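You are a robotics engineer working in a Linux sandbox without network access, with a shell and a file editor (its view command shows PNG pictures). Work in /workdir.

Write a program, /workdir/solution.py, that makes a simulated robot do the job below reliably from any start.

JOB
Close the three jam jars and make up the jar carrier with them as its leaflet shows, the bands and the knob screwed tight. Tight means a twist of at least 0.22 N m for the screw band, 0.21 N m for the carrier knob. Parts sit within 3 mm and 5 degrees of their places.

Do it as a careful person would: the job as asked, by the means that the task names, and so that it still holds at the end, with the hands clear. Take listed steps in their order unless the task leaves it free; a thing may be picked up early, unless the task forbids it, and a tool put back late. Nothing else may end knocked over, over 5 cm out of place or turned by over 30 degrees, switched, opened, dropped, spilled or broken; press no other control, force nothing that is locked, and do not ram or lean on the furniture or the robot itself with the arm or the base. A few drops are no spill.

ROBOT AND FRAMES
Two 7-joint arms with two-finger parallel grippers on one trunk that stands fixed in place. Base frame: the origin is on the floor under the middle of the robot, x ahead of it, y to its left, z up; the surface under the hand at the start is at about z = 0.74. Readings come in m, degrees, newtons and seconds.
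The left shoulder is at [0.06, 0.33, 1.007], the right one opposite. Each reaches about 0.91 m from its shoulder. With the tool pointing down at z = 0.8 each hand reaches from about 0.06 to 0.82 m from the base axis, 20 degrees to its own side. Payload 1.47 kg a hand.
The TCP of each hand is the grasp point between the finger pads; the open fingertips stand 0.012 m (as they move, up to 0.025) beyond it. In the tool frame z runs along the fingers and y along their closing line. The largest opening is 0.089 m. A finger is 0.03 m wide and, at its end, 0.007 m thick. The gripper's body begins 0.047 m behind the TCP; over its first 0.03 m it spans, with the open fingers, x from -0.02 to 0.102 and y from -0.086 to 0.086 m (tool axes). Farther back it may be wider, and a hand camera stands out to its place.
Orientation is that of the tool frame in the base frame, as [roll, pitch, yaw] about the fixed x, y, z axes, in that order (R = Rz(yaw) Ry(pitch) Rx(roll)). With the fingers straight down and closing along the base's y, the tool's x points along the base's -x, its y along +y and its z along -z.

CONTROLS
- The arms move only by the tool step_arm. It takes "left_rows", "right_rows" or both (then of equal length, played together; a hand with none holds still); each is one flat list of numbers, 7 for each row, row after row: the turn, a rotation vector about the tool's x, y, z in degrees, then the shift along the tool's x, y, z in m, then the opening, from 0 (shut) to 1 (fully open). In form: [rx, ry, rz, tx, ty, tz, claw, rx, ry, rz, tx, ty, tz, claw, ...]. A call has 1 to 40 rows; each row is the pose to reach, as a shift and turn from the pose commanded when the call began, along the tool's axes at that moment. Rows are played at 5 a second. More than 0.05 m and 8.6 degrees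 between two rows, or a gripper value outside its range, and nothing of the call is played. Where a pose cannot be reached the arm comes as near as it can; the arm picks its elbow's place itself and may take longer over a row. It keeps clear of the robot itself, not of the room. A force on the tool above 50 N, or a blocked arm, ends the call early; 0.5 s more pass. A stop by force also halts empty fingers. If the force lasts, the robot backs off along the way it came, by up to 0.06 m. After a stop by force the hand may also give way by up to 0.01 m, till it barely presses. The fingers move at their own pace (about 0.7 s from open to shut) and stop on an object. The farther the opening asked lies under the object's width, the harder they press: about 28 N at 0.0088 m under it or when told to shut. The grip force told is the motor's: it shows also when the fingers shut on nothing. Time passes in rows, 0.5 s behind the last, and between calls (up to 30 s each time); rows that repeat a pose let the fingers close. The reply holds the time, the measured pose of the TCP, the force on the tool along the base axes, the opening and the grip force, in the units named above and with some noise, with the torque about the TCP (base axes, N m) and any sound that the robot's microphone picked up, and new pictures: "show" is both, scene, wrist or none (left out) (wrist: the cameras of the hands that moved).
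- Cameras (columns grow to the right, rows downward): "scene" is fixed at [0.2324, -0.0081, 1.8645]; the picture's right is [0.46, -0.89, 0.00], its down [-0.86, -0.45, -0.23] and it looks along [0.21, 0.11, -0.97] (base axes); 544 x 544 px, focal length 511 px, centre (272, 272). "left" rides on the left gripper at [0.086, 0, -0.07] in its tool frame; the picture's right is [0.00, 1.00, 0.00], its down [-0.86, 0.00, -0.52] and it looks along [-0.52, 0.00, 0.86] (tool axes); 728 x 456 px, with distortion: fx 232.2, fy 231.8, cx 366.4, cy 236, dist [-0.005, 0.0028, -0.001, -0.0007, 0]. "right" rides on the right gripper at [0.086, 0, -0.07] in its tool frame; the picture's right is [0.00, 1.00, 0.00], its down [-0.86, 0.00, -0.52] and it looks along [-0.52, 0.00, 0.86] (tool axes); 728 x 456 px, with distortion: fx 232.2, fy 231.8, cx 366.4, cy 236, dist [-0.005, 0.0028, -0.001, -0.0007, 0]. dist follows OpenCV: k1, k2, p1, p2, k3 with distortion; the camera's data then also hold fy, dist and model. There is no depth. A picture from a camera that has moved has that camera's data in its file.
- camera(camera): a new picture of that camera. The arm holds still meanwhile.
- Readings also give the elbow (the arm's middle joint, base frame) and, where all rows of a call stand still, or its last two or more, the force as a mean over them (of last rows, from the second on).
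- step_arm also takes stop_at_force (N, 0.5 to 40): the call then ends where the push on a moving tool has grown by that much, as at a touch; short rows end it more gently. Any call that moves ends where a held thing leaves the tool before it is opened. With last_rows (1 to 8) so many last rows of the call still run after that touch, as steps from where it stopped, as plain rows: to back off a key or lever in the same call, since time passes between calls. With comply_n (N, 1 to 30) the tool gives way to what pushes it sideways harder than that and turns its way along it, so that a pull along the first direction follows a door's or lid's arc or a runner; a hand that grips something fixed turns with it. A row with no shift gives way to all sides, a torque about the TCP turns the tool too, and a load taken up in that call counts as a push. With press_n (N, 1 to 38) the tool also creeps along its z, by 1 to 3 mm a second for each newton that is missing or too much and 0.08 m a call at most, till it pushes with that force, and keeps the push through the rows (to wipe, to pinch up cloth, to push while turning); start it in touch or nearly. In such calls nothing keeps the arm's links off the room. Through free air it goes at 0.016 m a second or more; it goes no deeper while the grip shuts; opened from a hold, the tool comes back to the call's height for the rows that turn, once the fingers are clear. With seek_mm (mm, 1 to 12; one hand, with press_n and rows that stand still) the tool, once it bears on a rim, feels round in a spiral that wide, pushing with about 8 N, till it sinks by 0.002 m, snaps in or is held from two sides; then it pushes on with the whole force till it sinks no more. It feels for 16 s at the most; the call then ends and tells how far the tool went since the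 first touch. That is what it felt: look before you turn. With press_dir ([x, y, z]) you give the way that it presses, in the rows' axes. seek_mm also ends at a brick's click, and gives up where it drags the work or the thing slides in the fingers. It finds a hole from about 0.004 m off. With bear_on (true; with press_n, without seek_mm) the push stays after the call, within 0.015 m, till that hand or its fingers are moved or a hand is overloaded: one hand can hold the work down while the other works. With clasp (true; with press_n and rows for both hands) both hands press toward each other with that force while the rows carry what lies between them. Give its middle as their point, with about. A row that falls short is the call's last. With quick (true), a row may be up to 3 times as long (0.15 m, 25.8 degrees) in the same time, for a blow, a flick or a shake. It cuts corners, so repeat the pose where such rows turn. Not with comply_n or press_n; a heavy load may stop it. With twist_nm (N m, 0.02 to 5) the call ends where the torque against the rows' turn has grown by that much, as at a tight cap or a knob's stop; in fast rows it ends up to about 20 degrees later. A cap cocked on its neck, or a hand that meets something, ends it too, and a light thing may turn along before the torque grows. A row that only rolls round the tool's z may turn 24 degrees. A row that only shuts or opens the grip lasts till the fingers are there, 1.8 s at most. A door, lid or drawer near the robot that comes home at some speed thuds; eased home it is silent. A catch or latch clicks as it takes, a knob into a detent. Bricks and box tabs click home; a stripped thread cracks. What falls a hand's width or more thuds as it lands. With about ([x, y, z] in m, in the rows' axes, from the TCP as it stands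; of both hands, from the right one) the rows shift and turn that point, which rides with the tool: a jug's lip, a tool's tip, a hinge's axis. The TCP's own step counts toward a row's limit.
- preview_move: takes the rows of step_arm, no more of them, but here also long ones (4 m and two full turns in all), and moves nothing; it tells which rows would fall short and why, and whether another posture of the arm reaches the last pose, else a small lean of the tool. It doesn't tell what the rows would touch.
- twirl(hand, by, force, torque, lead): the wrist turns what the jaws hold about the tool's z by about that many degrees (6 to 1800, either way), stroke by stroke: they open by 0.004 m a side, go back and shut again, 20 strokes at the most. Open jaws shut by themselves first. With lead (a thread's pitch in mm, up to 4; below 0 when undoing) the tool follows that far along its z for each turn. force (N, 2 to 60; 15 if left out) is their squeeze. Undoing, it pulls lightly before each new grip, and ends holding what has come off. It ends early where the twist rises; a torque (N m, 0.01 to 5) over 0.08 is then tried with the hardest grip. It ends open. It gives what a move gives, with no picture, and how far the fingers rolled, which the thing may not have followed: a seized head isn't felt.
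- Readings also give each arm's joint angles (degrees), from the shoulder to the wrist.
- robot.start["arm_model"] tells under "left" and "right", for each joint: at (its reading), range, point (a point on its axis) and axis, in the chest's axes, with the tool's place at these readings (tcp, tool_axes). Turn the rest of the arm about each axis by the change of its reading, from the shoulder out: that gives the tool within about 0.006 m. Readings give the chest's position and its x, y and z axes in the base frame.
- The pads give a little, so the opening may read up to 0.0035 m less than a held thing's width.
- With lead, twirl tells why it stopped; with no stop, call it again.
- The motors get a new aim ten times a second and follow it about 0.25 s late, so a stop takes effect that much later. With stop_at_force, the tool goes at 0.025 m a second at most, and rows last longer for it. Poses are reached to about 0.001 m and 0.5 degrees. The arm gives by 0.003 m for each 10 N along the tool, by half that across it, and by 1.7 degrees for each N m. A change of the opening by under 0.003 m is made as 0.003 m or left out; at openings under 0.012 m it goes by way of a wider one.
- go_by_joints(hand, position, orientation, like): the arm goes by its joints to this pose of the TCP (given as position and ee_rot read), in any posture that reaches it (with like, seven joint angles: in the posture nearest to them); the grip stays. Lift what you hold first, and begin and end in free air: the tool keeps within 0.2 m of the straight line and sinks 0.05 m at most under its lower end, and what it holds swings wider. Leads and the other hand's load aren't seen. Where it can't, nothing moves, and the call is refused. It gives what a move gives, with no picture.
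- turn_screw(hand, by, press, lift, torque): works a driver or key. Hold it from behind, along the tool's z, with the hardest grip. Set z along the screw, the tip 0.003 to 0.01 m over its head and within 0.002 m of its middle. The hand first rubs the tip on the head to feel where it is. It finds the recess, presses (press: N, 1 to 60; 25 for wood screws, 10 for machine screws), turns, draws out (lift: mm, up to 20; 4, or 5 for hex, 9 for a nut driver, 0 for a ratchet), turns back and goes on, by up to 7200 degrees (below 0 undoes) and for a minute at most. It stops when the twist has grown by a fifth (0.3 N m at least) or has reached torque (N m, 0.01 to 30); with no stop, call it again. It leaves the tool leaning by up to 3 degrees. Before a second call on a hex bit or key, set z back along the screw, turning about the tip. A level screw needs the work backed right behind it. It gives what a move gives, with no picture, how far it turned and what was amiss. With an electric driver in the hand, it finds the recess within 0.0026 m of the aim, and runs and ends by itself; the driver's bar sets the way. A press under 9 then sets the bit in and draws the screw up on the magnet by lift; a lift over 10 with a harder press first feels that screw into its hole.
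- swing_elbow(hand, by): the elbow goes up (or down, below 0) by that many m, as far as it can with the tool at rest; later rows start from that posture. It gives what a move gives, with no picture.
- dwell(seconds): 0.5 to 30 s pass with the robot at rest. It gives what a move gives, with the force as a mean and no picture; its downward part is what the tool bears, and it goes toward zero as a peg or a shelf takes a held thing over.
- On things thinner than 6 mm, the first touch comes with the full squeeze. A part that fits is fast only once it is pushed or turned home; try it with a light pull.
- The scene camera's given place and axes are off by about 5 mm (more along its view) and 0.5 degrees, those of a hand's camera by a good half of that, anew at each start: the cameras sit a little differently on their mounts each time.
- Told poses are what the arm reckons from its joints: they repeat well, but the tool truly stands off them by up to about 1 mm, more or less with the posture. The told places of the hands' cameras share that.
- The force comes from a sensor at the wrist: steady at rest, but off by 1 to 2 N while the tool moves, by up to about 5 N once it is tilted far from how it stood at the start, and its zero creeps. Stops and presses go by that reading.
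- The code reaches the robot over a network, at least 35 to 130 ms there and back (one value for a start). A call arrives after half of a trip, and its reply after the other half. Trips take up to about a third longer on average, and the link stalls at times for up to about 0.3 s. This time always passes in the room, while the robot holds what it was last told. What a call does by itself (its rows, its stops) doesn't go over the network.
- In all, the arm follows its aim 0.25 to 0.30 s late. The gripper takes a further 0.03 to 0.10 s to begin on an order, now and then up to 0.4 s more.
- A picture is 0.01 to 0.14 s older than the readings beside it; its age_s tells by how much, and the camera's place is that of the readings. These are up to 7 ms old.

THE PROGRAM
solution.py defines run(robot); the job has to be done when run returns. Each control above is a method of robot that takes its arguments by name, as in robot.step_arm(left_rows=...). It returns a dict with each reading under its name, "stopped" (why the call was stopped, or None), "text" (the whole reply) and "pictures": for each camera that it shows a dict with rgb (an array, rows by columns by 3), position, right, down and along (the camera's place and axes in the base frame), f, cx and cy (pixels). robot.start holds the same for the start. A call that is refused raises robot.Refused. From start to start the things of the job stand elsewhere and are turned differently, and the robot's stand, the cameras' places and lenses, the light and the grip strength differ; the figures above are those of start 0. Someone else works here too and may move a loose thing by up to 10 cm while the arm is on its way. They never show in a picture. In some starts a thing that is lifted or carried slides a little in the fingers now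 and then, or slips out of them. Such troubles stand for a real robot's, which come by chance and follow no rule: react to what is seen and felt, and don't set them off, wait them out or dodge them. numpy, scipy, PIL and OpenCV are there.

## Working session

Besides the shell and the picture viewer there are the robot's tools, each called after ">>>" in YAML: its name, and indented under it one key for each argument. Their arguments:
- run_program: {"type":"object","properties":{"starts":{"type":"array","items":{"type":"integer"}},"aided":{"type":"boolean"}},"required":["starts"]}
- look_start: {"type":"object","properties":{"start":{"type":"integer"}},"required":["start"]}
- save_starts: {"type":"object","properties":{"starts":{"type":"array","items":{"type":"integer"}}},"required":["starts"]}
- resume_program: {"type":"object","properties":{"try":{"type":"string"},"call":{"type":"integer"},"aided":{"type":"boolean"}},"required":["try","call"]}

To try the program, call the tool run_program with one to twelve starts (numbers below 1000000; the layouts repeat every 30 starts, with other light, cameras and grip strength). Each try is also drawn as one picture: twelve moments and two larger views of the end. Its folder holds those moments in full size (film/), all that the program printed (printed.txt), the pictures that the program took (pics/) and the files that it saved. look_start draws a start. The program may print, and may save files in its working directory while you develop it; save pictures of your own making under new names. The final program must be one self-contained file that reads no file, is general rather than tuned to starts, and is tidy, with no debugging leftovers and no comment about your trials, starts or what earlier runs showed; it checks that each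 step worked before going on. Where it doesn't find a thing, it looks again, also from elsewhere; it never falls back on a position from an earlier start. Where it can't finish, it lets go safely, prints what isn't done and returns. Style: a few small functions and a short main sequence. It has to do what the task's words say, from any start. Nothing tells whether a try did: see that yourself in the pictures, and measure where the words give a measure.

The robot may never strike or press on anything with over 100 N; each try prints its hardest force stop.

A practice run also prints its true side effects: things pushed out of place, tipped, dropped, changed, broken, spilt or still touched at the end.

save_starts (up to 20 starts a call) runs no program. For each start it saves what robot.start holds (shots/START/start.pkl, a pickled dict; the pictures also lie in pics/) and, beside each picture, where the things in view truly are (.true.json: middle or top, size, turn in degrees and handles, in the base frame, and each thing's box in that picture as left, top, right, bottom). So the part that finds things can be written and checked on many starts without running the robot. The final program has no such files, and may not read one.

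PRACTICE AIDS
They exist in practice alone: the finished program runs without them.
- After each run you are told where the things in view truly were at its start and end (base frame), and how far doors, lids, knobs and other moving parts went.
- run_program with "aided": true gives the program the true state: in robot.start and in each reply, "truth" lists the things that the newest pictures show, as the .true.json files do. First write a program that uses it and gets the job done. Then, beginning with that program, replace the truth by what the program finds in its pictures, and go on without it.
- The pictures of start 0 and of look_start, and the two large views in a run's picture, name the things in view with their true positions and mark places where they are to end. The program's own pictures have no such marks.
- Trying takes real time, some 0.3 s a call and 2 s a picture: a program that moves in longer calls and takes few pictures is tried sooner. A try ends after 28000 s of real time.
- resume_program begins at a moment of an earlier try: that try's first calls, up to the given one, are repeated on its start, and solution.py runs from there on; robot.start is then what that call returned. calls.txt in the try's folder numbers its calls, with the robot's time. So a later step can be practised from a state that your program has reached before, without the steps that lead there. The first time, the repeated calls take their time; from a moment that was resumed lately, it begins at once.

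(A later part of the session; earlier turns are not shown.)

View /workdir/runs/002_start1/pics/000_scene.png

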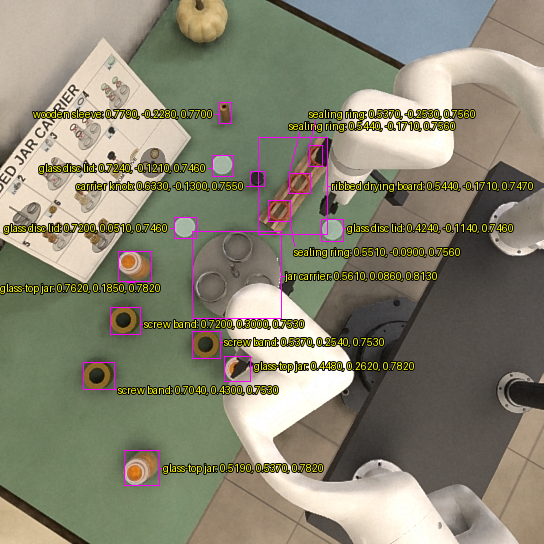

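```bash
cd /workdir; cat > stats.py <<'E'
import json,pickle,numpy as np
for s in range(20):
    T={}
    for c in ('scene','left','right'):
        for t in json.load(open(f'shots/{s}/pics/000_{c}.true.json'))['things']:
            T[(t['name'],tuple(t['centre']))]=t
    d=pickle.load(open(f'shots/{s}/start.pkl','rb'))
    print('== start',s,'L',d['left_position'],'R',d['right_position'],'scene',d['pictures']['scene']['position'],d['pictures']['scene']['f'],d['pictures']['left']['f'])
    names=sorted(set(k[0] for k in T))
    for n in names:
        ts=[t for k,t in T.items() if k[0]==n]
        print('  ',n,ts[0]['size'],[(t['centre'][0],t['centre'][1])+((t['yaw'],) if n in('jar carrier','ribbed drying board') else ()) for t in ts],ts[0]['foot_top_z'])
E
python3 stats.py
```

```text
== start 0 L [0.4132, 0.2094, 1.0861] R [0.3785, -0.1006, 1.0745] scene [ 0.2324 -0.0081  1.8645] 511.2 232.2
   carrier knob [0.032, 0.032, 0.03] [(0.315, -0.12)] [0.74, 0.77]
   glass disc lid [0.049, 0.049, 0.012] [(0.65, 0.142), (0.335, 0.083), (0.68, -0.134)] [0.74, 0.752]
   glass-top jar [0.058, 0.058, 0.084] [(0.508, 0.4), (0.523, 0.245), (0.352, 0.518)] [0.74, 0.824]
   jar carrier [0.2, 0.2, 0.147] [(0.5, 0.09, -90.0)] [0.74, 0.887]
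   ribbed drying board [0.25, 0.06, 0.014] [(0.508, -0.229, -74.0)] [0.74, 0.754]
   screw band [0.057, 0.057, 0.027] [(0.63, 0.279), (0.339, 0.17), (0.405, 0.266)] [0.74, 0.767]
   sealing ring [0.049, 0.049, 0.004] [(0.486, -0.15), (0.508, -0.229), (0.53, -0.308)] [0.754, 0.758]
   wooden sleeve [0.022, 0.022, 0.06] [(0.711, -0.265)] [0.74, 0.8]
== start 1 L [0.4308, 0.1711, 1.0592] R [0.4446, -0.129, 0.9867] scene [0.3945 0.1992 1.8586] 495.9 232.2
   carrier knob [0.032, 0.032, 0.03] [(0.633, -0.13)] [0.74, 0.77]
   glass disc lid [0.049, 0.049, 0.012] [(0.424, -0.114), (0.72, 0.051), (0.724, -0.121)] [0.74, 0.752]
   glass-top jar [0.058, 0.058, 0.084] [(0.519, 0.537), (0.762, 0.185), (0.448, 0.262)] [0.74, 0.824]
   jar carrier [0.2, 0.2, 0.147] [(0.561, 0.086, -92.0)] [0.74, 0.887]
   ribbed drying board [0.25, 0.06, 0.014] [(0.544, -0.171, -95.0)] [0.74, 0.754]
   screw band [0.057, 0.057, 0.027] [(0.537, 0.254), (0.72, 0.3), (0.704, 0.43)] [0.74, 0.767]
   sealing ring [0.049, 0.049, 0.004] [(0.551, -0.09), (0.544, -0.171), (0.537, -0.253)] [0.754, 0.758]
   wooden sleeve [0.022, 0.022, 0.06] [(0.779, -0.228)] [0.74, 0.8]
== start 2 L [0.4761, 0.242, 1.013] R [0.4453, -0.1266, 1.0596] scene [ 0.3346 -0.2003  1.7958] 617.9 232.2
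   carrier knob [0.032, 0.032, 0.03] [(0.726, 0.062)] [0.74, 0.77]
   glass disc lid [0.049, 0.049, 0.012] [(0.388, -0.015), (0.704, -0.07), (0.7, -0.172)] [0.74, 0.752]
   glass-top jar [0.058, 0.058, 0.084] [(0.609, 0.247), (0.399, 0.327), (0.73, 0.187)] [0.74, 0.824]
   jar carrier [0.2, 0.2, 0.147] [(0.55, 0.04, -90.0)] [0.74, 0.887]
   ribbed drying board [0.25, 0.06, 0.014] [(0.588, -0.242, -83.0)] [0.74, 0.754]
   screw band [0.057, 0.057, 0.027] [(0.433, 0.207), (0.625, 0.437), (0.735, 0.36)] [0.74, 0.767]
   sealing ring [0.049, 0.049, 0.004] [(0.578, -0.161), (0.588, -0.242), (0.599, -0.323)] [0.754, 0.758]
   wooden sleeve [0.022, 0.022, 0.06] [(0.542, 0.178)] [0.74, 0.8]
== start 3 L [0.4519, 0.0997, 1.0311] R [0.3914, -0.2472, 1.0917] scene [0.125  0.2813 2.2019] 672.1 232.2
   carrier knob [0.032, 0.032, 0.03] [(0.635, -0.299)] [0.74, 0.77]
   glass disc lid [0.049, 0.049, 0.012] [(0.393, -0.259), (0.374, -0.05), (0.561, -0.408)] [0.74, 0.752]
   glass-top jar [0.058, 0.058, 0.084] [(0.397, 0.052), (0.572, 0.364), (0.533, 0.502)] [0.74, 0.824]
   jar carrier [0.2, 0.2, 0.147] [(0.644, 0.068, 92.0)] [0.74, 0.887]
   ribbed drying board [0.25, 0.06, 0.014] [(0.492, -0.213, -84.0)] [0.74, 0.754]
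   screw band [0.057, 0.057, 0.027] [(0.427, 0.17), (0.467, 0.279), (0.569, 0.25)] [0.74, 0.767]
   sealing ring [0.049, 0.049, 0.004] [(0.483, -0.132), (0.492, -0.213), (0.5, -0.295)] [0.754, 0.758]
   wooden sleeve [0.022, 0.022, 0.06] [(0.709, -0.233)] [0.74, 0.8]
== start 4 L [0.3714, 0.124, 1.0723] R [0.4331, -0.2726, 1.0049] scene [0.342  0.3634 1.8353] 456.8 232.2
   carrier knob [0.032, 0.032, 0.03] [(0.51, -0.054)] [0.74, 0.77]
   glass disc lid [0.049, 0.049, 0.012] [(0.46, -0.277), (0.866, -0.315), (0.434, -0.049)] [0.74, 0.752]
   glass-top jar [0.058, 0.058, 0.084] [(0.543, 0.067), (0.449, 0.211), (0.454, 0.43)] [0.74, 0.824]
   jar carrier [0.2, 0.2, 0.147] [(0.707, -0.032, -81.0)] [0.74, 0.887]
   ribbed drying board [0.25, 0.06, 0.014] [(0.571, -0.293, -85.0)] [0.74, 0.754]
   screw band [0.057, 0.057, 0.027] [(0.451, 0.111), (0.656, 0.239), (0.627, 0.456)] [0.74, 0.767]
   sealing ring [0.049, 0.049, 0.004] [(0.564, -0.211), (0.571, -0.293), (0.579, -0.374)] [0.754, 0.758]
   wooden sleeve [0.022, 0.022, 0.06] [(0.658, -0.422)] [0.74, 0.8]
== start 5 L [0.4625, 0.2914, 1.0253] R [0.4506, -0.1043, 1.0246] scene [0.3369 0.098  1.8711] 459.1 232.2
   carrier knob [0.032, 0.032, 0.03] [(0.371, -0.182)] [0.74, 0.77]
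   glass disc lid [0.049, 0.049, 0.012] [(0.805, -0.117), (0.566, -0.098), (0.377, -0.07)] [0.74, 0.752]
   glass-top jar [0.058, 0.058, 0.084] [(0.725, 0.266), (0.39, 0.461), (0.69, 0.453)] [0.74, 0.824]
   jar carrier [0.2, 0.2, 0.147] [(0.505, 0.135, -98.0)] [0.74, 0.887]
   ribbed drying board [0.25, 0.06, 0.014] [(0.48, -0.12, -90.0)] [0.74, 0.754]
   screw band [0.057, 0.057, 0.027] [(0.448, 0.347), (0.587, 0.371), (0.627, 0.585)] [0.74, 0.767]
   sealing ring [0.049, 0.049, 0.004] [(0.48, -0.038), (0.48, -0.12), (0.48, -0.202)] [0.754, 0.758]
   wooden sleeve [0.022, 0.022, 0.06] [(0.398, -0.127)] [0.74, 0.8]
== start 6 L [0.4117, 0.2115, 1.0551] R [0.5976, -0.2517, 0.9983] scene [0.3228 0.171  1.816 ] 471.5 232.2
   carrier knob [0.032, 0.032, 0.03] [(0.756, 0.017)] [0.74, 0.77]
   glass disc lid [0.049, 0.049, 0.012] [(0.637, -0.178), (0.7, -0.104), (0.575, -0.287)] [0.74, 0.752]
   glass-top jar [0.058, 0.058, 0.084] [(0.735, 0.117), (0.551, 0.32), (0.66, 0.315)] [0.74, 0.824]
   jar carrier [0.2, 0.2, 0.147] [(0.502, 0.133, 88.0)] [0.74, 0.887]
   ribbed drying board [0.25, 0.06, 0.014] [(0.454, -0.144, -98.0)] [0.74, 0.754]
   screw band [0.057, 0.057, 0.027] [(0.674, 0.224), (0.485, 0.42), (0.813, 0.433)] [0.74, 0.767]
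   sealing ring [0.049, 0.049, 0.004] [(0.465, -0.063), (0.454, -0.144), (0.443, -0.225)] [0.754, 0.758]
   wooden sleeve [0.022, 0.022, 0.06] [(0.584, -0.005)] [0.74, 0.8]
== start 7 L [0.447, 0.1175, 1.0525] R [0.4676, -0.3725, 1.0605] scene [0.4055 0.2965 1.77  ] 472.6 232.2
   carrier knob [0.032, 0.032, 0.03] [(0.539, -0.248)] [0.74, 0.77]
   glass disc lid [0.049, 0.049, 0.012] [(0.734, -0.39), (0.553, -0.414), (0.738, -0.209)] [0.74, 0.752]
   glass-top jar [0.058, 0.058, 0.084] [(0.609, 0.186), (0.788, 0.048), (0.518, 0.124)] [0.74, 0.824]
   jar carrier [0.2, 0.2, 0.147] [(0.617, -0.057, -89.0)] [0.74, 0.887]
   ribbed drying board [0.25, 0.06, 0.014] [(0.428, -0.243, -90.0)] [0.74, 0.754]
   screw band [0.057, 0.057, 0.027] [(0.435, -0.023), (0.557, 0.353), (0.747, 0.243)] [0.74, 0.767]
   sealing ring [0.049, 0.049, 0.004] [(0.428, -0.161), (0.428, -0.243), (0.428, -0.325)] [0.754, 0.758]
   wooden sleeve [0.022, 0.022, 0.06] [(0.593, 0.1)] [0.74, 0.8]
== start 8 L [0.4346, 0.1601, 1.0616] R [0.4262, -0.1801, 1.0008] scene [0.3109 0.2707 1.8412] 559.3 232.2
   carrier knob [0.032, 0.032, 0.03] [(0.64, 0.25)] [0.74, 0.77]
   glass disc lid [0.049, 0.049, 0.012] [(0.63, -0.088), (0.735, -0.116), (0.807, -0.226)] [0.74, 0.752]
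   glass-top jar [0.058, 0.058, 0.084] [(0.696, 0.013), (0.509, 0.331), (0.482, 0.549)] [0.74, 0.824]
   jar carrier [0.2, 0.2, 0.147] [(0.51, 0.083, 177.0)] [0.74, 0.887]
   ribbed drying board [0.25, 0.06, 0.014] [(0.495, -0.217, -98.0)] [0.74, 0.754]
   screw band [0.057, 0.057, 0.027] [(0.726, 0.266), (0.396, 0.393), (0.641, 0.422)] [0.74, 0.767]
   sealing ring [0.049, 0.049, 0.004] [(0.506, -0.136), (0.495, -0.217), (0.484, -0.298)] [0.754, 0.758]
   wooden sleeve [0.022, 0.022, 0.06] [(0.591, -0.246)] [0.74, 0.8]
== start 9 L [0.4135, 0.2085, 1.039] R [0.4295, -0.1714, 1.0487] scene [0.2112 0.2275 1.8271] 486.8 232.2
   carrier knob [0.032, 0.032, 0.03] [(0.415, -0.093)] [0.74, 0.77]
   glass disc lid [0.049, 0.049, 0.012] [(0.682, -0.025), (0.516, -0.375), (0.647, -0.108)] [0.74, 0.752]
   glass-top jar [0.058, 0.058, 0.084] [(0.537, 0.314), (0.521, 0.43), (0.517, 0.521)] [0.74, 0.824]
   jar carrier [0.2, 0.2, 0.147] [(0.554, 0.145, -83.0)] [0.74, 0.887]
   ribbed drying board [0.25, 0.06, 0.014] [(0.513, -0.13, -89.0)] [0.74, 0.754]
   screw band [0.057, 0.057, 0.027] [(0.723, 0.224), (0.386, 0.219), (0.616, 0.432)] [0.74, 0.767]
   sealing ring [0.049, 0.049, 0.004] [(0.512, -0.048), (0.513, -0.13), (0.514, -0.212)] [0.754, 0.758]
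   wooden sleeve [0.022, 0.022, 0.06] [(0.74, 0.101)] [0.74, 0.8]
== start 10 L [0.3645, 0.141, 1.0802] R [0.4297, -0.2382, 1.0409] scene [0.3269 0.1511 1.8716] 446.0 232.2
   carrier knob [0.032, 0.032, 0.03] [(0.809, -0.24)] [0.74, 0.77]
   glass disc lid [0.049, 0.049, 0.012] [(0.657, -0.16), (0.395, -0.302), (0.67, -0.314)] [0.74, 0.752]
   glass-top jar [0.058, 0.058, 0.084] [(0.575, 0.363), (0.638, 0.202), (0.389, 0.476)] [0.74, 0.824]
   jar carrier [0.2, 0.2, 0.147] [(0.561, 0.032, -89.0)] [0.74, 0.887]
   ribbed drying board [0.25, 0.06, 0.014] [(0.506, -0.245, -100.0)] [0.74, 0.754]
   screw band [0.057, 0.057, 0.027] [(0.729, -0.065), (0.449, 0.318), (0.685, 0.358)] [0.74, 0.767]
   sealing ring [0.049, 0.049, 0.004] [(0.521, -0.165), (0.506, -0.245), (0.492, -0.326)] [0.754, 0.758]
   wooden sleeve [0.022, 0.022, 0.06] [(0.747, 0.109)] [0.74, 0.8]
== start 11 L [0.4182, 0.198, 1.0211] R [0.4457, -0.1241, 1.053] scene [0.2062 0.5533 2.0882] 721.9 232.2
   carrier knob [0.032, 0.032, 0.03] [(0.575, -0.21)] [0.74, 0.77]
   glass disc lid [0.049, 0.049, 0.012] [(0.365, -0.061), (0.718, -0.076), (0.601, -0.035)] [0.74, 0.752]
   glass-top jar [0.058, 0.058, 0.084] [(0.53, 0.502), (0.417, 0.296), (0.42, 0.399)] [0.74, 0.824]
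   jar carrier [0.2, 0.2, 0.147] [(0.561, 0.12, -92.0)] [0.74, 0.887]
   ribbed drying board [0.25, 0.06, 0.014] [(0.499, -0.19, -87.0)] [0.74, 0.754]
   screw band [0.057, 0.057, 0.027] [(0.66, 0.293), (0.725, 0.146), (0.575, 0.362)] [0.74, 0.767]
   sealing ring [0.049, 0.049, 0.004] [(0.495, -0.108), (0.499, -0.19), (0.503, -0.272)] [0.754, 0.758]
   wooden sleeve [0.022, 0.022, 0.06] [(0.771, -0.175)] [0.74, 0.8]
== start 12 L [0.4045, 0.2243, 1.0915] R [0.3826, -0.0826, 1.0827] scene [ 0.3293 -0.1343  1.8215] 498.1 232.2
   carrier knob [0.032, 0.032, 0.03] [(0.531, -0.346)] [0.74, 0.77]
   glass disc lid [0.049, 0.049, 0.012] [(0.842, -0.201), (0.68, 0.121), (0.691, -0.193)] [0.74, 0.752]
   glass-top jar [0.058, 0.058, 0.084] [(0.491, 0.325), (0.698, 0.211), (0.411, 0.504)] [0.74, 0.824]
   jar carrier [0.2, 0.2, 0.147] [(0.507, 0.11, 11.0)] [0.74, 0.887]
   ribbed drying board [0.25, 0.06, 0.014] [(0.448, -0.177, -79.0)] [0.74, 0.754]
   screw band [0.057, 0.057, 0.027] [(0.581, 0.299), (0.592, 0.578), (0.737, 0.446)] [0.74, 0.767]
   sealing ring [0.049, 0.049, 0.004] [(0.433, -0.096), (0.448, -0.177), (0.463, -0.257)] [0.754, 0.758]
   wooden sleeve [0.022, 0.022, 0.06] [(0.576, -0.084)] [0.74, 0.8]
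== start 13 L [0.4223, 0.1892, 1.0865] R [0.373, -0.1195, 1.0834] scene [ 0.3487 -0.1311  1.8258] 536.6 232.2
   carrier knob [0.032, 0.032, 0.03] [(0.611, -0.09)] [0.74, 0.77]
   glass disc lid [0.049, 0.049, 0.012] [(0.708, -0.075), (0.763, -0.293), (0.738, -0.187)] [0.74, 0.752]
   glass-top jar [0.058, 0.058, 0.084] [(0.446, 0.149), (0.505, 0.345), (0.642, 0.341)] [0.74, 0.824]
   jar carrier [0.2, 0.2, 0.147] [(0.615, 0.094, 178.0)] [0.74, 0.887]
   ribbed drying board [0.25, 0.06, 0.014] [(0.507, -0.189, -93.0)] [0.74, 0.754]
   screw band [0.057, 0.057, 0.027] [(0.589, 0.252), (0.369, 0.359), (0.478, 0.522)] [0.74, 0.767]
   sealing ring [0.049, 0.049, 0.004] [(0.512, -0.107), (0.507, -0.189), (0.503, -0.271)] [0.754, 0.758]
   wooden sleeve [0.022, 0.022, 0.06] [(0.465, -0.369)] [0.74, 0.8]
== start 14 L [0.3579, 0.1593, 1.0907] R [0.451, -0.1039, 1.0501] scene [0.0621 0.4324 2.124 ] 747.3 232.2
   carrier knob [0.032, 0.032, 0.03] [(0.491, -0.064)] [0.74, 0.77]
   glass disc lid [0.049, 0.049, 0.012] [(0.661, -0.219), (0.664, -0.026), (0.576, -0.122)] [0.74, 0.752]
   glass-top jar [0.058, 0.058, 0.084] [(0.399, 0.391), (0.551, 0.351), (0.452, 0.58)] [0.74, 0.824]
   jar carrier [0.2, 0.2, 0.147] [(0.481, 0.154, -88.0)] [0.74, 0.887]
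   ribbed drying board [0.25, 0.06, 0.014] [(0.353, -0.118, -101.0)] [0.74, 0.754]
   screw band [0.057, 0.057, 0.027] [(0.672, 0.063), (0.633, 0.471), (0.674, 0.335)] [0.74, 0.767]
   sealing ring [0.049, 0.049, 0.004] [(0.369, -0.038), (0.353, -0.118), (0.338, -0.199)] [0.754, 0.758]
   wooden sleeve [0.022, 0.022, 0.06] [(0.604, -0.256)] [0.74, 0.8]
== start 15 L [0.4449, 0.1287, 1.0301] R [0.4294, -0.3167, 1.0121] scene [0.3522 0.2636 1.8218] 513.2 232.2
   carrier knob [0.032, 0.032, 0.03] [(0.672, -0.096)] [0.74, 0.77]
   glass disc lid [0.049, 0.049, 0.012] [(0.729, -0.175), (0.615, -0.228), (0.711, -0.396)] [0.74, 0.752]
   glass-top jar [0.058, 0.058, 0.084] [(0.645, 0.356), (0.395, 0.264), (0.631, 0.256)] [0.74, 0.824]
   jar carrier [0.2, 0.2, 0.147] [(0.458, -0.014, 98.0)] [0.74, 0.887]
   ribbed drying board [0.25, 0.06, 0.014] [(0.406, -0.273, -103.0)] [0.74, 0.754]
   screw band [0.057, 0.057, 0.027] [(0.541, 0.161), (0.634, 0.097), (0.527, 0.303)] [0.74, 0.767]
   sealing ring [0.049, 0.049, 0.004] [(0.425, -0.193), (0.406, -0.273), (0.387, -0.352)] [0.754, 0.758]
   wooden sleeve [0.022, 0.022, 0.06] [(0.68, 0.164)] [0.74, 0.8]
== start 16 L [0.4032, 0.2272, 1.0797] R [0.5045, -0.2325, 0.9964] scene [0.1437 0.1923 2.1945] 601.1 232.2
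   carrier knob [0.032, 0.032, 0.03] [(0.327, -0.062)] [0.74, 0.77]
   glass disc lid [0.049, 0.049, 0.012] [(0.67, 0.113), (0.335, -0.272), (0.539, -0.306)] [0.74, 0.752]
   glass-top jar [0.058, 0.058, 0.084] [(0.34, 0.136), (0.544, 0.394), (0.36, 0.278)] [0.74, 0.824]
   jar carrier [0.2, 0.2, 0.147] [(0.509, 0.107, -87.0)] [0.74, 0.887]
   ribbed drying board [0.25, 0.06, 0.014] [(0.447, -0.154, -97.0)] [0.74, 0.754]
   screw band [0.057, 0.057, 0.027] [(0.649, 0.283), (0.692, 0.398), (0.602, 0.512)] [0.74, 0.767]
   sealing ring [0.049, 0.049, 0.004] [(0.457, -0.073), (0.447, -0.154), (0.438, -0.235)] [0.754, 0.758]
   wooden sleeve [0.022, 0.022, 0.06] [(0.657, -0.059)] [0.74, 0.8]
== start 17 L [0.4088, 0.2173, 1.086] R [0.4334, -0.162, 1.073] scene [0.3551 0.2248 1.8508] 534.4 232.2
   carrier knob [0.032, 0.032, 0.03] [(0.549, -0.164)] [0.74, 0.77]
   glass disc lid [0.049, 0.049, 0.012] [(0.393, 0.031), (0.554, -0.09), (0.667, -0.095)] [0.74, 0.752]
   glass-top jar [0.058, 0.058, 0.084] [(0.599, 0.343), (0.472, 0.391), (0.476, 0.251)] [0.74, 0.824]
   jar carrier [0.2, 0.2, 0.147] [(0.637, 0.084, -86.0)] [0.74, 0.887]
   ribbed drying board [0.25, 0.06, 0.014] [(0.456, -0.157, -95.0)] [0.74, 0.754]
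   screw band [0.057, 0.057, 0.027] [(0.399, 0.145), (0.69, 0.307), (0.6, 0.612)] [0.74, 0.767]
   sealing ring [0.049, 0.049, 0.004] [(0.464, -0.075), (0.456, -0.157), (0.449, -0.238)] [0.754, 0.758]
   wooden sleeve [0.022, 0.022, 0.06] [(0.803, -0.123)] [0.74, 0.8]
== start 18 L [0.4535, 0.092, 1.0376] R [0.4216, -0.334, 1.0901] scene [ 0.127  -0.1878  1.8479] 469.1 232.2
   carrier knob [0.032, 0.032, 0.03] [(0.635, -0.213)] [0.74, 0.77]
   glass disc lid [0.049, 0.049, 0.012] [(0.436, -0.12), (0.765, -0.376), (0.379, -0.349)] [0.74, 0.752]
   glass-top jar [0.058, 0.058, 0.084] [(0.552, 0.122), (0.388, 0.242), (0.395, 0.369)] [0.74, 0.824]
   jar carrier [0.2, 0.2, 0.147] [(0.595, -0.051, -87.0)] [0.74, 0.887]
   ribbed drying board [0.25, 0.06, 0.014] [(0.524, -0.317, -110.0)] [0.74, 0.754]
   screw band [0.057, 0.057, 0.027] [(0.515, 0.396), (0.388, 0.131), (0.621, 0.335)] [0.74, 0.767]
   sealing ring [0.049, 0.049, 0.004] [(0.552, -0.24), (0.524, -0.317), (0.496, -0.394)] [0.754, 0.758]
   wooden sleeve [0.022, 0.022, 0.06] [(0.683, 0.148)] [0.74, 0.8]
== start 19 L [0.4477, 0.1171, 1.0377] R [0.4853, -0.2738, 1.0124] scene [ 0.0659 -0.0696  2.1928] 692.8 232.2
   carrier knob [0.032, 0.032, 0.03] [(0.493, -0.398)] [0.74, 0.77]
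   glass disc lid [0.049, 0.049, 0.012] [(0.539, -0.302), (0.678, -0.045), (0.336, -0.319)] [0.74, 0.752]
   glass-top jar [0.058, 0.058, 0.084] [(0.427, 0.424), (0.355, 0.08), (0.6, 0.525)] [0.74, 0.824]
   jar carrier [0.2, 0.2, 0.147] [(0.519, 0.044, 180.0)] [0.74, 0.887]
   ribbed drying board [0.25, 0.06, 0.014] [(0.453, -0.201, -92.0)] [0.74, 0.754]
   screw band [0.057, 0.057, 0.027] [(0.321, 0.184), (0.734, 0.426), (0.455, 0.302)] [0.74, 0.767]
   sealing ring [0.049, 0.049, 0.004] [(0.456, -0.119), (0.453, -0.201), (0.451, -0.283)] [0.754, 0.758]
   wooden sleeve [0.022, 0.022, 0.06] [(0.695, -0.264)] [0.74, 0.8]
```

```bash
cd /workdir; python3 -c "
from PIL import Image
W=Image.new('RGB',(544*4,544*3))
for i in range(12):
    W.paste(Image.open(f'shots/{i}/pics/000_scene.png'),(544*(i%4),544*(i//4)))
W.save('m_scene.png')
"
```

```text
(no output)
```

View /workdir/m_scene.png

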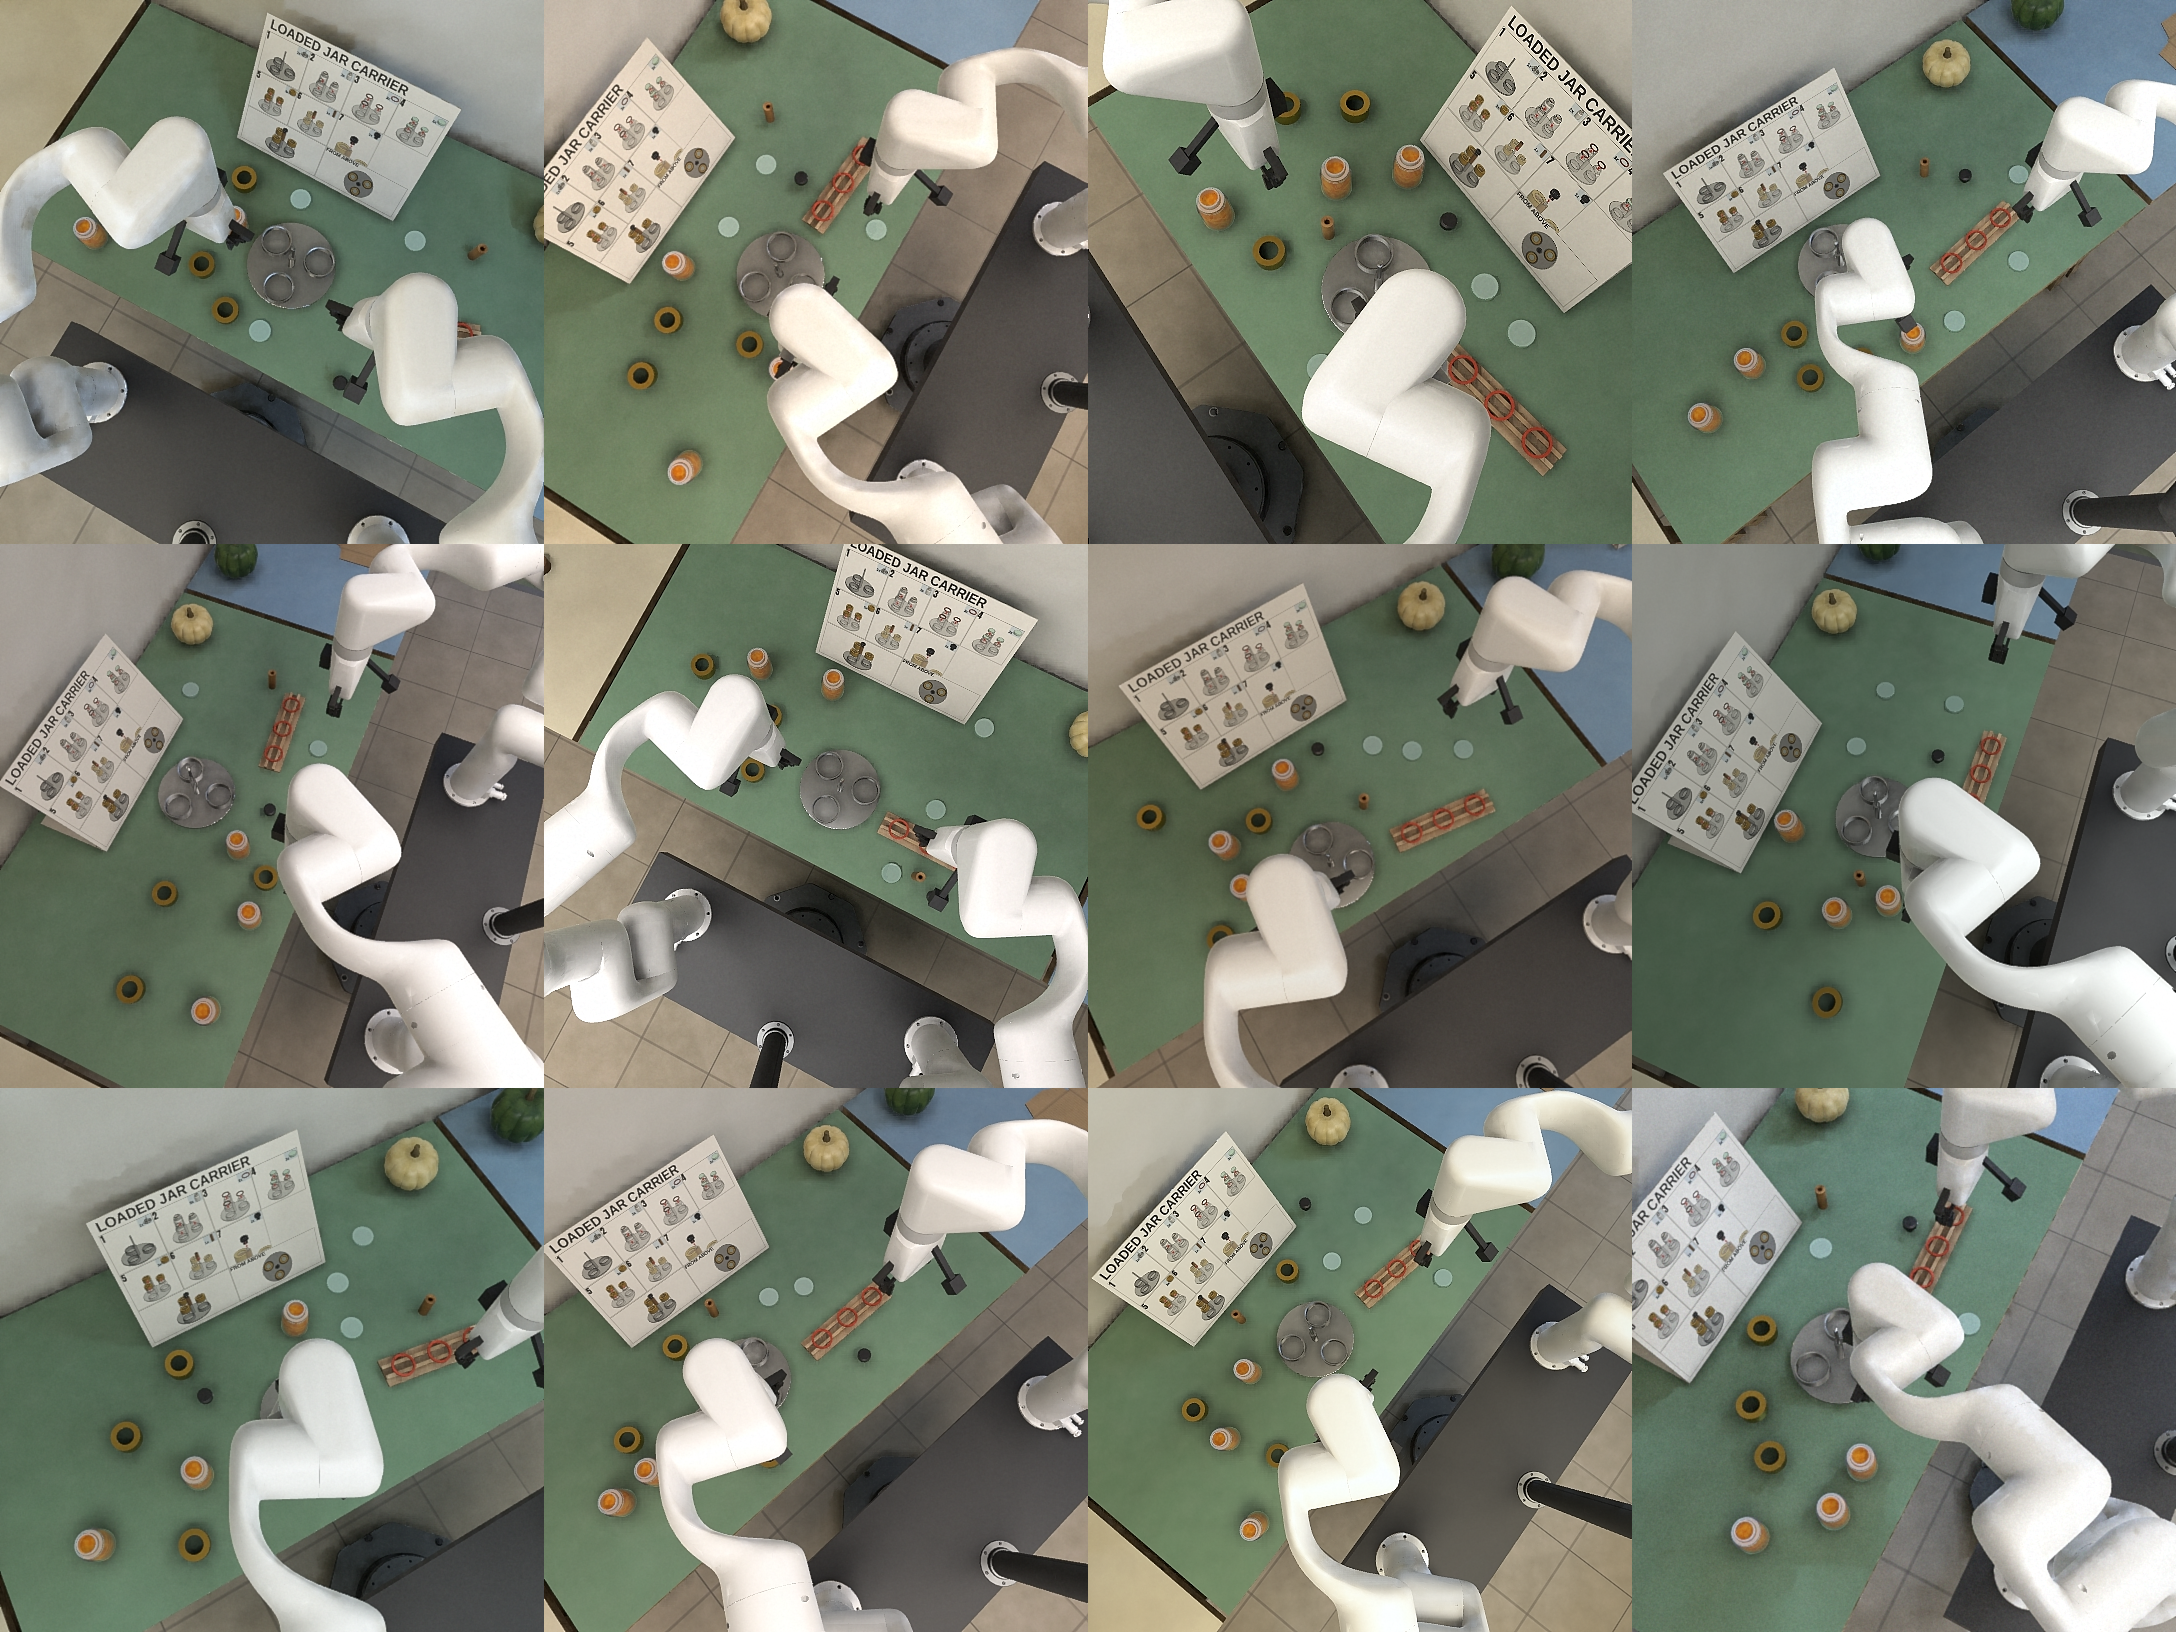

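```bash
cd /workdir; mkdir -p dev; cat > dev/geo.py <<'E'
import json,pickle,numpy as np,cv2
from PIL import Image
def loadpic(path):
    p=json.load(open(path[:-4]+'.json'))
    for k in('position','right','down','along','dist'):
        if k in p:p[k]=np.array(p[k],float)
    p['rgb']=np.array(Image.open(path).convert('RGB'))
    return p
def project(p,X):
    X=np.atleast_2d(X)-p['position']
    z=X@p['along'];x=X@p['right']/z;y=X@p['down']/z
    if 'dist' in p:
        k1,k2,p1,p2,k3=p['dist'];r=x*x+y*y;g=1+k1*r+k2*r*r+k3*r**3
        x,y=x*g+2*p1*x*y+p2*(r+2*x*x),y*g+p1*(r+2*y*y)+2*p2*x*y
    return np.c_[x*p['f']+p['cx'],y*p.get('fy',p['f'])+p['cy']]
def ray(p,uv):
    uv=np.atleast_2d(uv).astype(float)
    K=np.array([[p['f'],0,p['cx']],[0,p.get('fy',p['f']),p['cy']],[0,0,1]])
    n=cv2.undistortPoints(uv[:,None],K,p.get('dist',np.zeros(5)))[:,0]
    return n[:,:1]*p['right']+n[:,1:]*p['down']+p['along']
def onplane(p,uv,z):
    d=ray(p,uv);return p['position']+d*((z-p['position'][2])/d[:,2:])
def tri(ps,uvs):
    A=np.zeros((3,3));b=np.zeros(3)
    for p,uv in zip(ps,uvs):
        d=ray(p,uv)[0];d/=np.linalg.norm(d);M=np.eye(3)-np.outer(d,d);A+=M;b+=M@p['position']
    return np.linalg.solve(A,b)
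E
python3 -c "
import sys;sys.path.insert(0,'dev')
from geo import *
p=loadpic('shots/0/pics/000_scene.png');l=loadpic('shots/0/pics/000_left.png')
print(onplane(p,[(238,165),(395,220)],0.745))
for z in (0.9,0.95,1.0,1.05): print(z,onplane(p,[(267,13),(460,107)],z))
"
python3 -c "
from PIL import Image
im=Image.open('shots/2/pics/000_scene.png').crop((320,0,544,320)).resize((224*4,320*4),Image.LANCZOS);im.save('t.png')"
```

```text
[[ 0.66522872  0.30964143  0.745     ]
 [ 0.71252166 -0.07725043  0.745     ]]
0.9 [[ 0.95485339  0.38272575  0.9       ]
 [ 0.93818819 -0.08504769  0.9       ]]
0.95 [[ 0.91740116  0.36246522  0.95      ]
 [ 0.9015999  -0.0810587   0.95      ]]
1.0 [[ 0.87994894  0.34220468  1.        ]
 [ 0.8650116  -0.07706971  1.        ]]
1.05 [[ 0.84249672  0.32194414  1.05      ]
 [ 0.82842331 -0.07308071  1.05      ]]
```

```bash
cd /workdir; cat > dev/lib0.py <<'E'
import numpy as np, json, pickle
from scipy.spatial.transform import Rotation as Rot
DOWN=np.diag([-1.,1,-1])
def Rz(a): return Rot.from_euler('z',a,degrees=True).as_matrix()
def Ry(a): return Rot.from_euler('y',a,degrees=True).as_matrix()
def Rx(a): return Rot.from_euler('x',a,degrees=True).as_matrix()
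class Arm:
    def __init__(s,robot,h):
        s.robot=robot;s.h=h;s.sync(robot.start);s.grip=1.0
    def sync(s,r):
        s.r=r;s.p=np.array(r[s.h+'_position']);s.R=Rot.from_euler('xyz',r[s.h+'_ee_rot'],degrees=True).as_matrix()
    def go(s,p=None,R=None,grip=None,step=0.04,hold=0,**kw):
        p=s.p if p is None else np.array(p,float);R=s.R if R is None else R
        if grip is not None:s.grip=grip
        rv=Rot.from_matrix(s.R.T@R).as_rotvec(degrees=True);t=s.R.T@(p-s.p)
        n=int(max(1,np.ceil(np.linalg.norm(t)/step),np.ceil(np.linalg.norm(rv)/8)))
        rows=[]
        for i in list(range(1,n+1))+[n]*hold: rows+=[*(rv*i/n),*(t*i/n),s.grip]
        r=s.robot.step_arm(**{s.h+'_rows':[float(x) for x in rows]},**kw)
        s.r=r
        if r['stopped']: s.sync(r)
        else: s.p,s.R=p,R
        print(s.h,'go',np.round(p,4),'->',r[s.h+'_position'],r[s.h+'_ee_rot'],'F',r[s.h+'_contact_force'],'w',r[s.h+'_width'],r[s.h+'_gripper_force'],'q',r[s.h+'_joint angles'],r['stopped'])
        return r
    def shot(s):
        return s.robot.camera(camera=s.h)['pictures'][s.h]
E
cat dev/lib0.py > solution.py; cat >> solution.py <<'E'
def run(robot):
    L=Arm(robot,'left');R=Arm(robot,'right')
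    print(list(robot.start.keys()))
    r=R.go([0.35,-0.42,1.07],DOWN); print(r['text']); print(r.keys())
    # leaflet
    for y,z,x in ((0.12,1.0,0.55),(0.2,1.03,0.66),(0.04,1.03,0.66),(0.2,0.96,0.62),(0.05,0.96,0.62)):
        L.go([x,y,z],Ry(-35)@DOWN); L.shot()
    L.go([0.5,0.2,1.05],DOWN)
    r=robot.camera(camera='scene'); print(r['text'])
    L.go([0.5,0.09,0.95],DOWN);L.shot()
    L.go([0.44,0.09,0.90],DOWN);L.shot()
    L.go([0.44,0.09,0.95],DOWN)
    L.go([0.508,0.4,0.95],DOWN);L.shot()
    L.go([0.508,0.4,0.85],DOWN);L.shot()
    L.go([0.405,0.266,0.85],DOWN);L.shot()
    L.go([0.405,0.266,0.79],DOWN);L.shot()
    L.go([0.335,0.083,0.86],DOWN);L.shot()
    L.go([0.335,0.083,0.775],DOWN);L.shot()
    L.go([0.335,0.083,0.95],DOWN)
    L.go([0.35,0.4,1.05],DOWN)
    R.go([0.508,-0.229,0.86],DOWN);R.shot()
    R.go([0.508,-0.229,0.785],DOWN);R.shot()
    R.go([0.508,-0.229,0.86],DOWN)
    R.go([0.711,-0.265,0.86],DOWN);R.shot()
    R.go([0.711,-0.265,0.82],DOWN);R.shot()
    R.go([0.711,-0.265,0.86],DOWN)
    R.go([0.315,-0.12,0.86],DOWN);R.shot()
    R.go([0.315,-0.12,0.79],DOWN);R.shot()
    R.go([0.315,-0.12,0.95],DOWN)
E
```

```text
(no output)
```

>>> run_program:
  starts: [0]
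  aided: true

```text
start 0: the program ran to its end; ended at 46 s after 47 calls; force stops 0; side effects: none; picture: runs/003_start0/film.png
truly, at the start (base frame, m): jar carrier middle [0.5, 0.09, 0.813], turned -90.0 degrees; glass-top jar middle [0.508, 0.4, 0.782], turned -78.0 degrees; sealing ring middle [0.486, -0.15, 0.756], turned -74.0 degrees; glass disc lid middle [0.65, 0.142, 0.746], turned 21.0 degrees; glass-top jar middle [0.523, 0.245, 0.782], turned 69.0 degrees; sealing ring middle [0.508, -0.229, 0.756], turned -74.0 degrees; glass disc lid middle [0.335, 0.083, 0.746], turned 23.0 degrees; glass-top jar middle [0.352, 0.518, 0.782], turned 145.0 degrees; sealing ring middle [0.53, -0.308, 0.756], turned -74.0 degrees; glass disc lid middle [0.68, -0.134, 0.746], turned 153.0 degrees; wooden sleeve middle [0.711, -0.265, 0.77], turned 14.0 degrees; screw band middle [0.63, 0.279, 0.753], turned -92.0 degrees; screw band middle [0.339, 0.17, 0.753], turned -157.0 degrees; screw band middle [0.405, 0.266, 0.753], turned -57.0 degrees; carrier knob middle [0.315, -0.12, 0.755], turned -16.0 degrees; ribbed drying board middle [0.508, -0.229, 0.747], turned -74.0 degrees
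truly, at the end (base frame, m): jar carrier middle [0.5, 0.09, 0.813], turned -90.0 degrees; glass-top jar middle [0.508, 0.4, 0.782], turned -78.0 degrees; sealing ring middle [0.486, -0.15, 0.756], turned -74.0 degrees; glass disc lid middle [0.65, 0.142, 0.746], turned 21.0 degrees; glass-top jar middle [0.523, 0.245, 0.782], turned 69.0 degrees; sealing ring middle [0.508, -0.229, 0.756], turned -74.0 degrees; glass disc lid middle [0.335, 0.083, 0.746], turned 23.0 degrees; glass-top jar middle [0.352, 0.518, 0.782], turned 145.0 degrees; sealing ring middle [0.53, -0.308, 0.756], turned -74.0 degrees; glass disc lid middle [0.68, -0.134, 0.746], turned 153.0 degrees; wooden sleeve middle [0.711, -0.265, 0.77], turned 14.0 degrees; screw band middle [0.63, 0.279, 0.753], turned -92.0 degrees; screw band middle [0.339, 0.17, 0.753], turned -157.0 degrees; screw band middle [0.405, 0.266, 0.753], turned -57.0 degrees; carrier knob middle [0.315, -0.12, 0.755], turned -16.0 degrees; ribbed drying board middle [0.508, -0.229, 0.747], turned -74.0 degrees
6, 52.5, -161.6] None
left go [0.405 0.266 0.85 ] -> [0.4039, 0.2661, 0.8503] [-180.0, 0.2, 179.9] F [0.2, -0.1, 0.0] w 0.0887 0.1 q [76.2, -28.4, -66.6, 149.1, -35.6, 48.7, -142.5] None
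left go [0.405 0.266 0.79 ] -> [0.4044, 0.2667, 0.7898] [180.0, -0.1, 179.9] F [0.0, 0.2, 0.1] w 0.0887 0.1 q [93.8, -16.5, -87.7, 151.8, -31.4, 33.0, -146.7] None
left go [0.335 0.083 0.86 ] -> [0.3349, 0.0832, 0.8606] [-180.0, 0.1, 179.9] F [-0.1, 0.4, -0.1] w 0.0887 0.0 q [99.7, -17.6, -57.9, 145.8, -21.2, 45.7, -121.9] None
left go [0.335 0.083 0.775] -> [0.3349, 0.0829, 0.7757] [179.8, -0.3, 179.8] F [-0.1, 0.1, -0.2] w 0.0887 0.1 q [107.0, 9.7, -62.5, 148.9, 18.7, 28.1, -152.0] None
left go [0.335 0.083 0.95 ] -> [0.3355, 0.0829, 0.9509] [-179.8, 0.1, 179.9] F [0.2, 0.2, -0.2] w 0.0887 0.0 q [98.1, -29.7, -50.3, 137.2, -24.9, 64.9, -117.2] None
left go [0.35 0.4  1.05] -> [0.3502, 0.3989, 1.05] [-180.0, 0.0, 179.9] F [0.0, -0.2, 0.0] w 0.0887 0.0 q [65.9, -65.5, -44.1, 130.8, -40.5, 102.9, -146.9] None
right go [ 0.508 -0.229  0.86 ] -> [0.5084, -0.2289, 0.8601] [-179.8, 0.0, 180.0] F [0.2, -0.3, 0.4] w 0.0887 0.2 q [60.9, 10.0, -49.0, 127.8, 10.2, 46.1, -174.8] None
right go [ 0.508 -0.229  0.785] -> [0.5081, -0.2289, 0.7844] [-179.8, 0.1, -179.9] F [0.2, 0.0, 0.7] w 0.0887 0.0 q [34.2, 16.9, -21.1, 130.7, 10.5, 33.9, -174.9] None
right go [ 0.508 -0.229  0.86 ] -> [0.5083, -0.2295, 0.8593] [-179.9, 0.2, -179.9] F [0.0, 0.1, -0.4] w 0.0887 0.0 q [35.1, 7.0, -22.7, 128.4, 3.6, 45.1, -170.0] None
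right go [ 0.711 -0.265  0.86 ] -> [0.7114, -0.2646, 0.86] [-179.9, 0.0, -179.9] F [0.0, -0.1, 0.4] w 0.0887 0.0 q [7.3, 42.6, -2.3, 73.4, 1.7, 64.0, -175.2] None
right go [ 0.711 -0.265  0.82 ] -> [0.7111, -0.2648, 0.8204] [-180.0, 0.2, 180.0] F [0.3, 0.0, 1.0] w 0.0887 0.1 q [7.0, 45.1, -1.9, 75.9, 1.5, 58.9, -175.1] None
right go [ 0.711 -0.265  0.86 ] -> [0.7113, -0.2652, 0.8606] [-180.0, 0.2, 180.0] F [-0.7, -0.1, -0.1] w 0.0887 0.1 q [6.7, 42.4, -1.5, 73.7, 1.1, 63.8, -174.9] None
right go [ 0.315 -0.12   0.86 ] -> [0.3158, -0.1199, 0.8599] [179.9, 0.1, 180.0] F [0.2, 0.4, 0.4] w 0.0887 0.1 q [27.8, -17.7, 11.9, 153.9, 5.3, 43.3, -144.6] None
right go [ 0.315 -0.12   0.79 ] -> [0.3158, -0.1194, 0.7904] [180.0, 0.0, -180.0] F [-0.6, 0.3, 0.3] w 0.0887 0.0 q [27.0, -5.1, 12.9, 157.1, 2.5, 27.9, -142.3] None
right go [ 0.315 -0.12   0.95 ] -> [0.3152, -0.1203, 0.9498] [179.8, 0.3, -180.0] F [-0.1, 0.4, -0.2] w 0.0887 0.1 q [28.7, -27.1, 9.8, 145.3, 5.0, 61.2, -145.0] None
```

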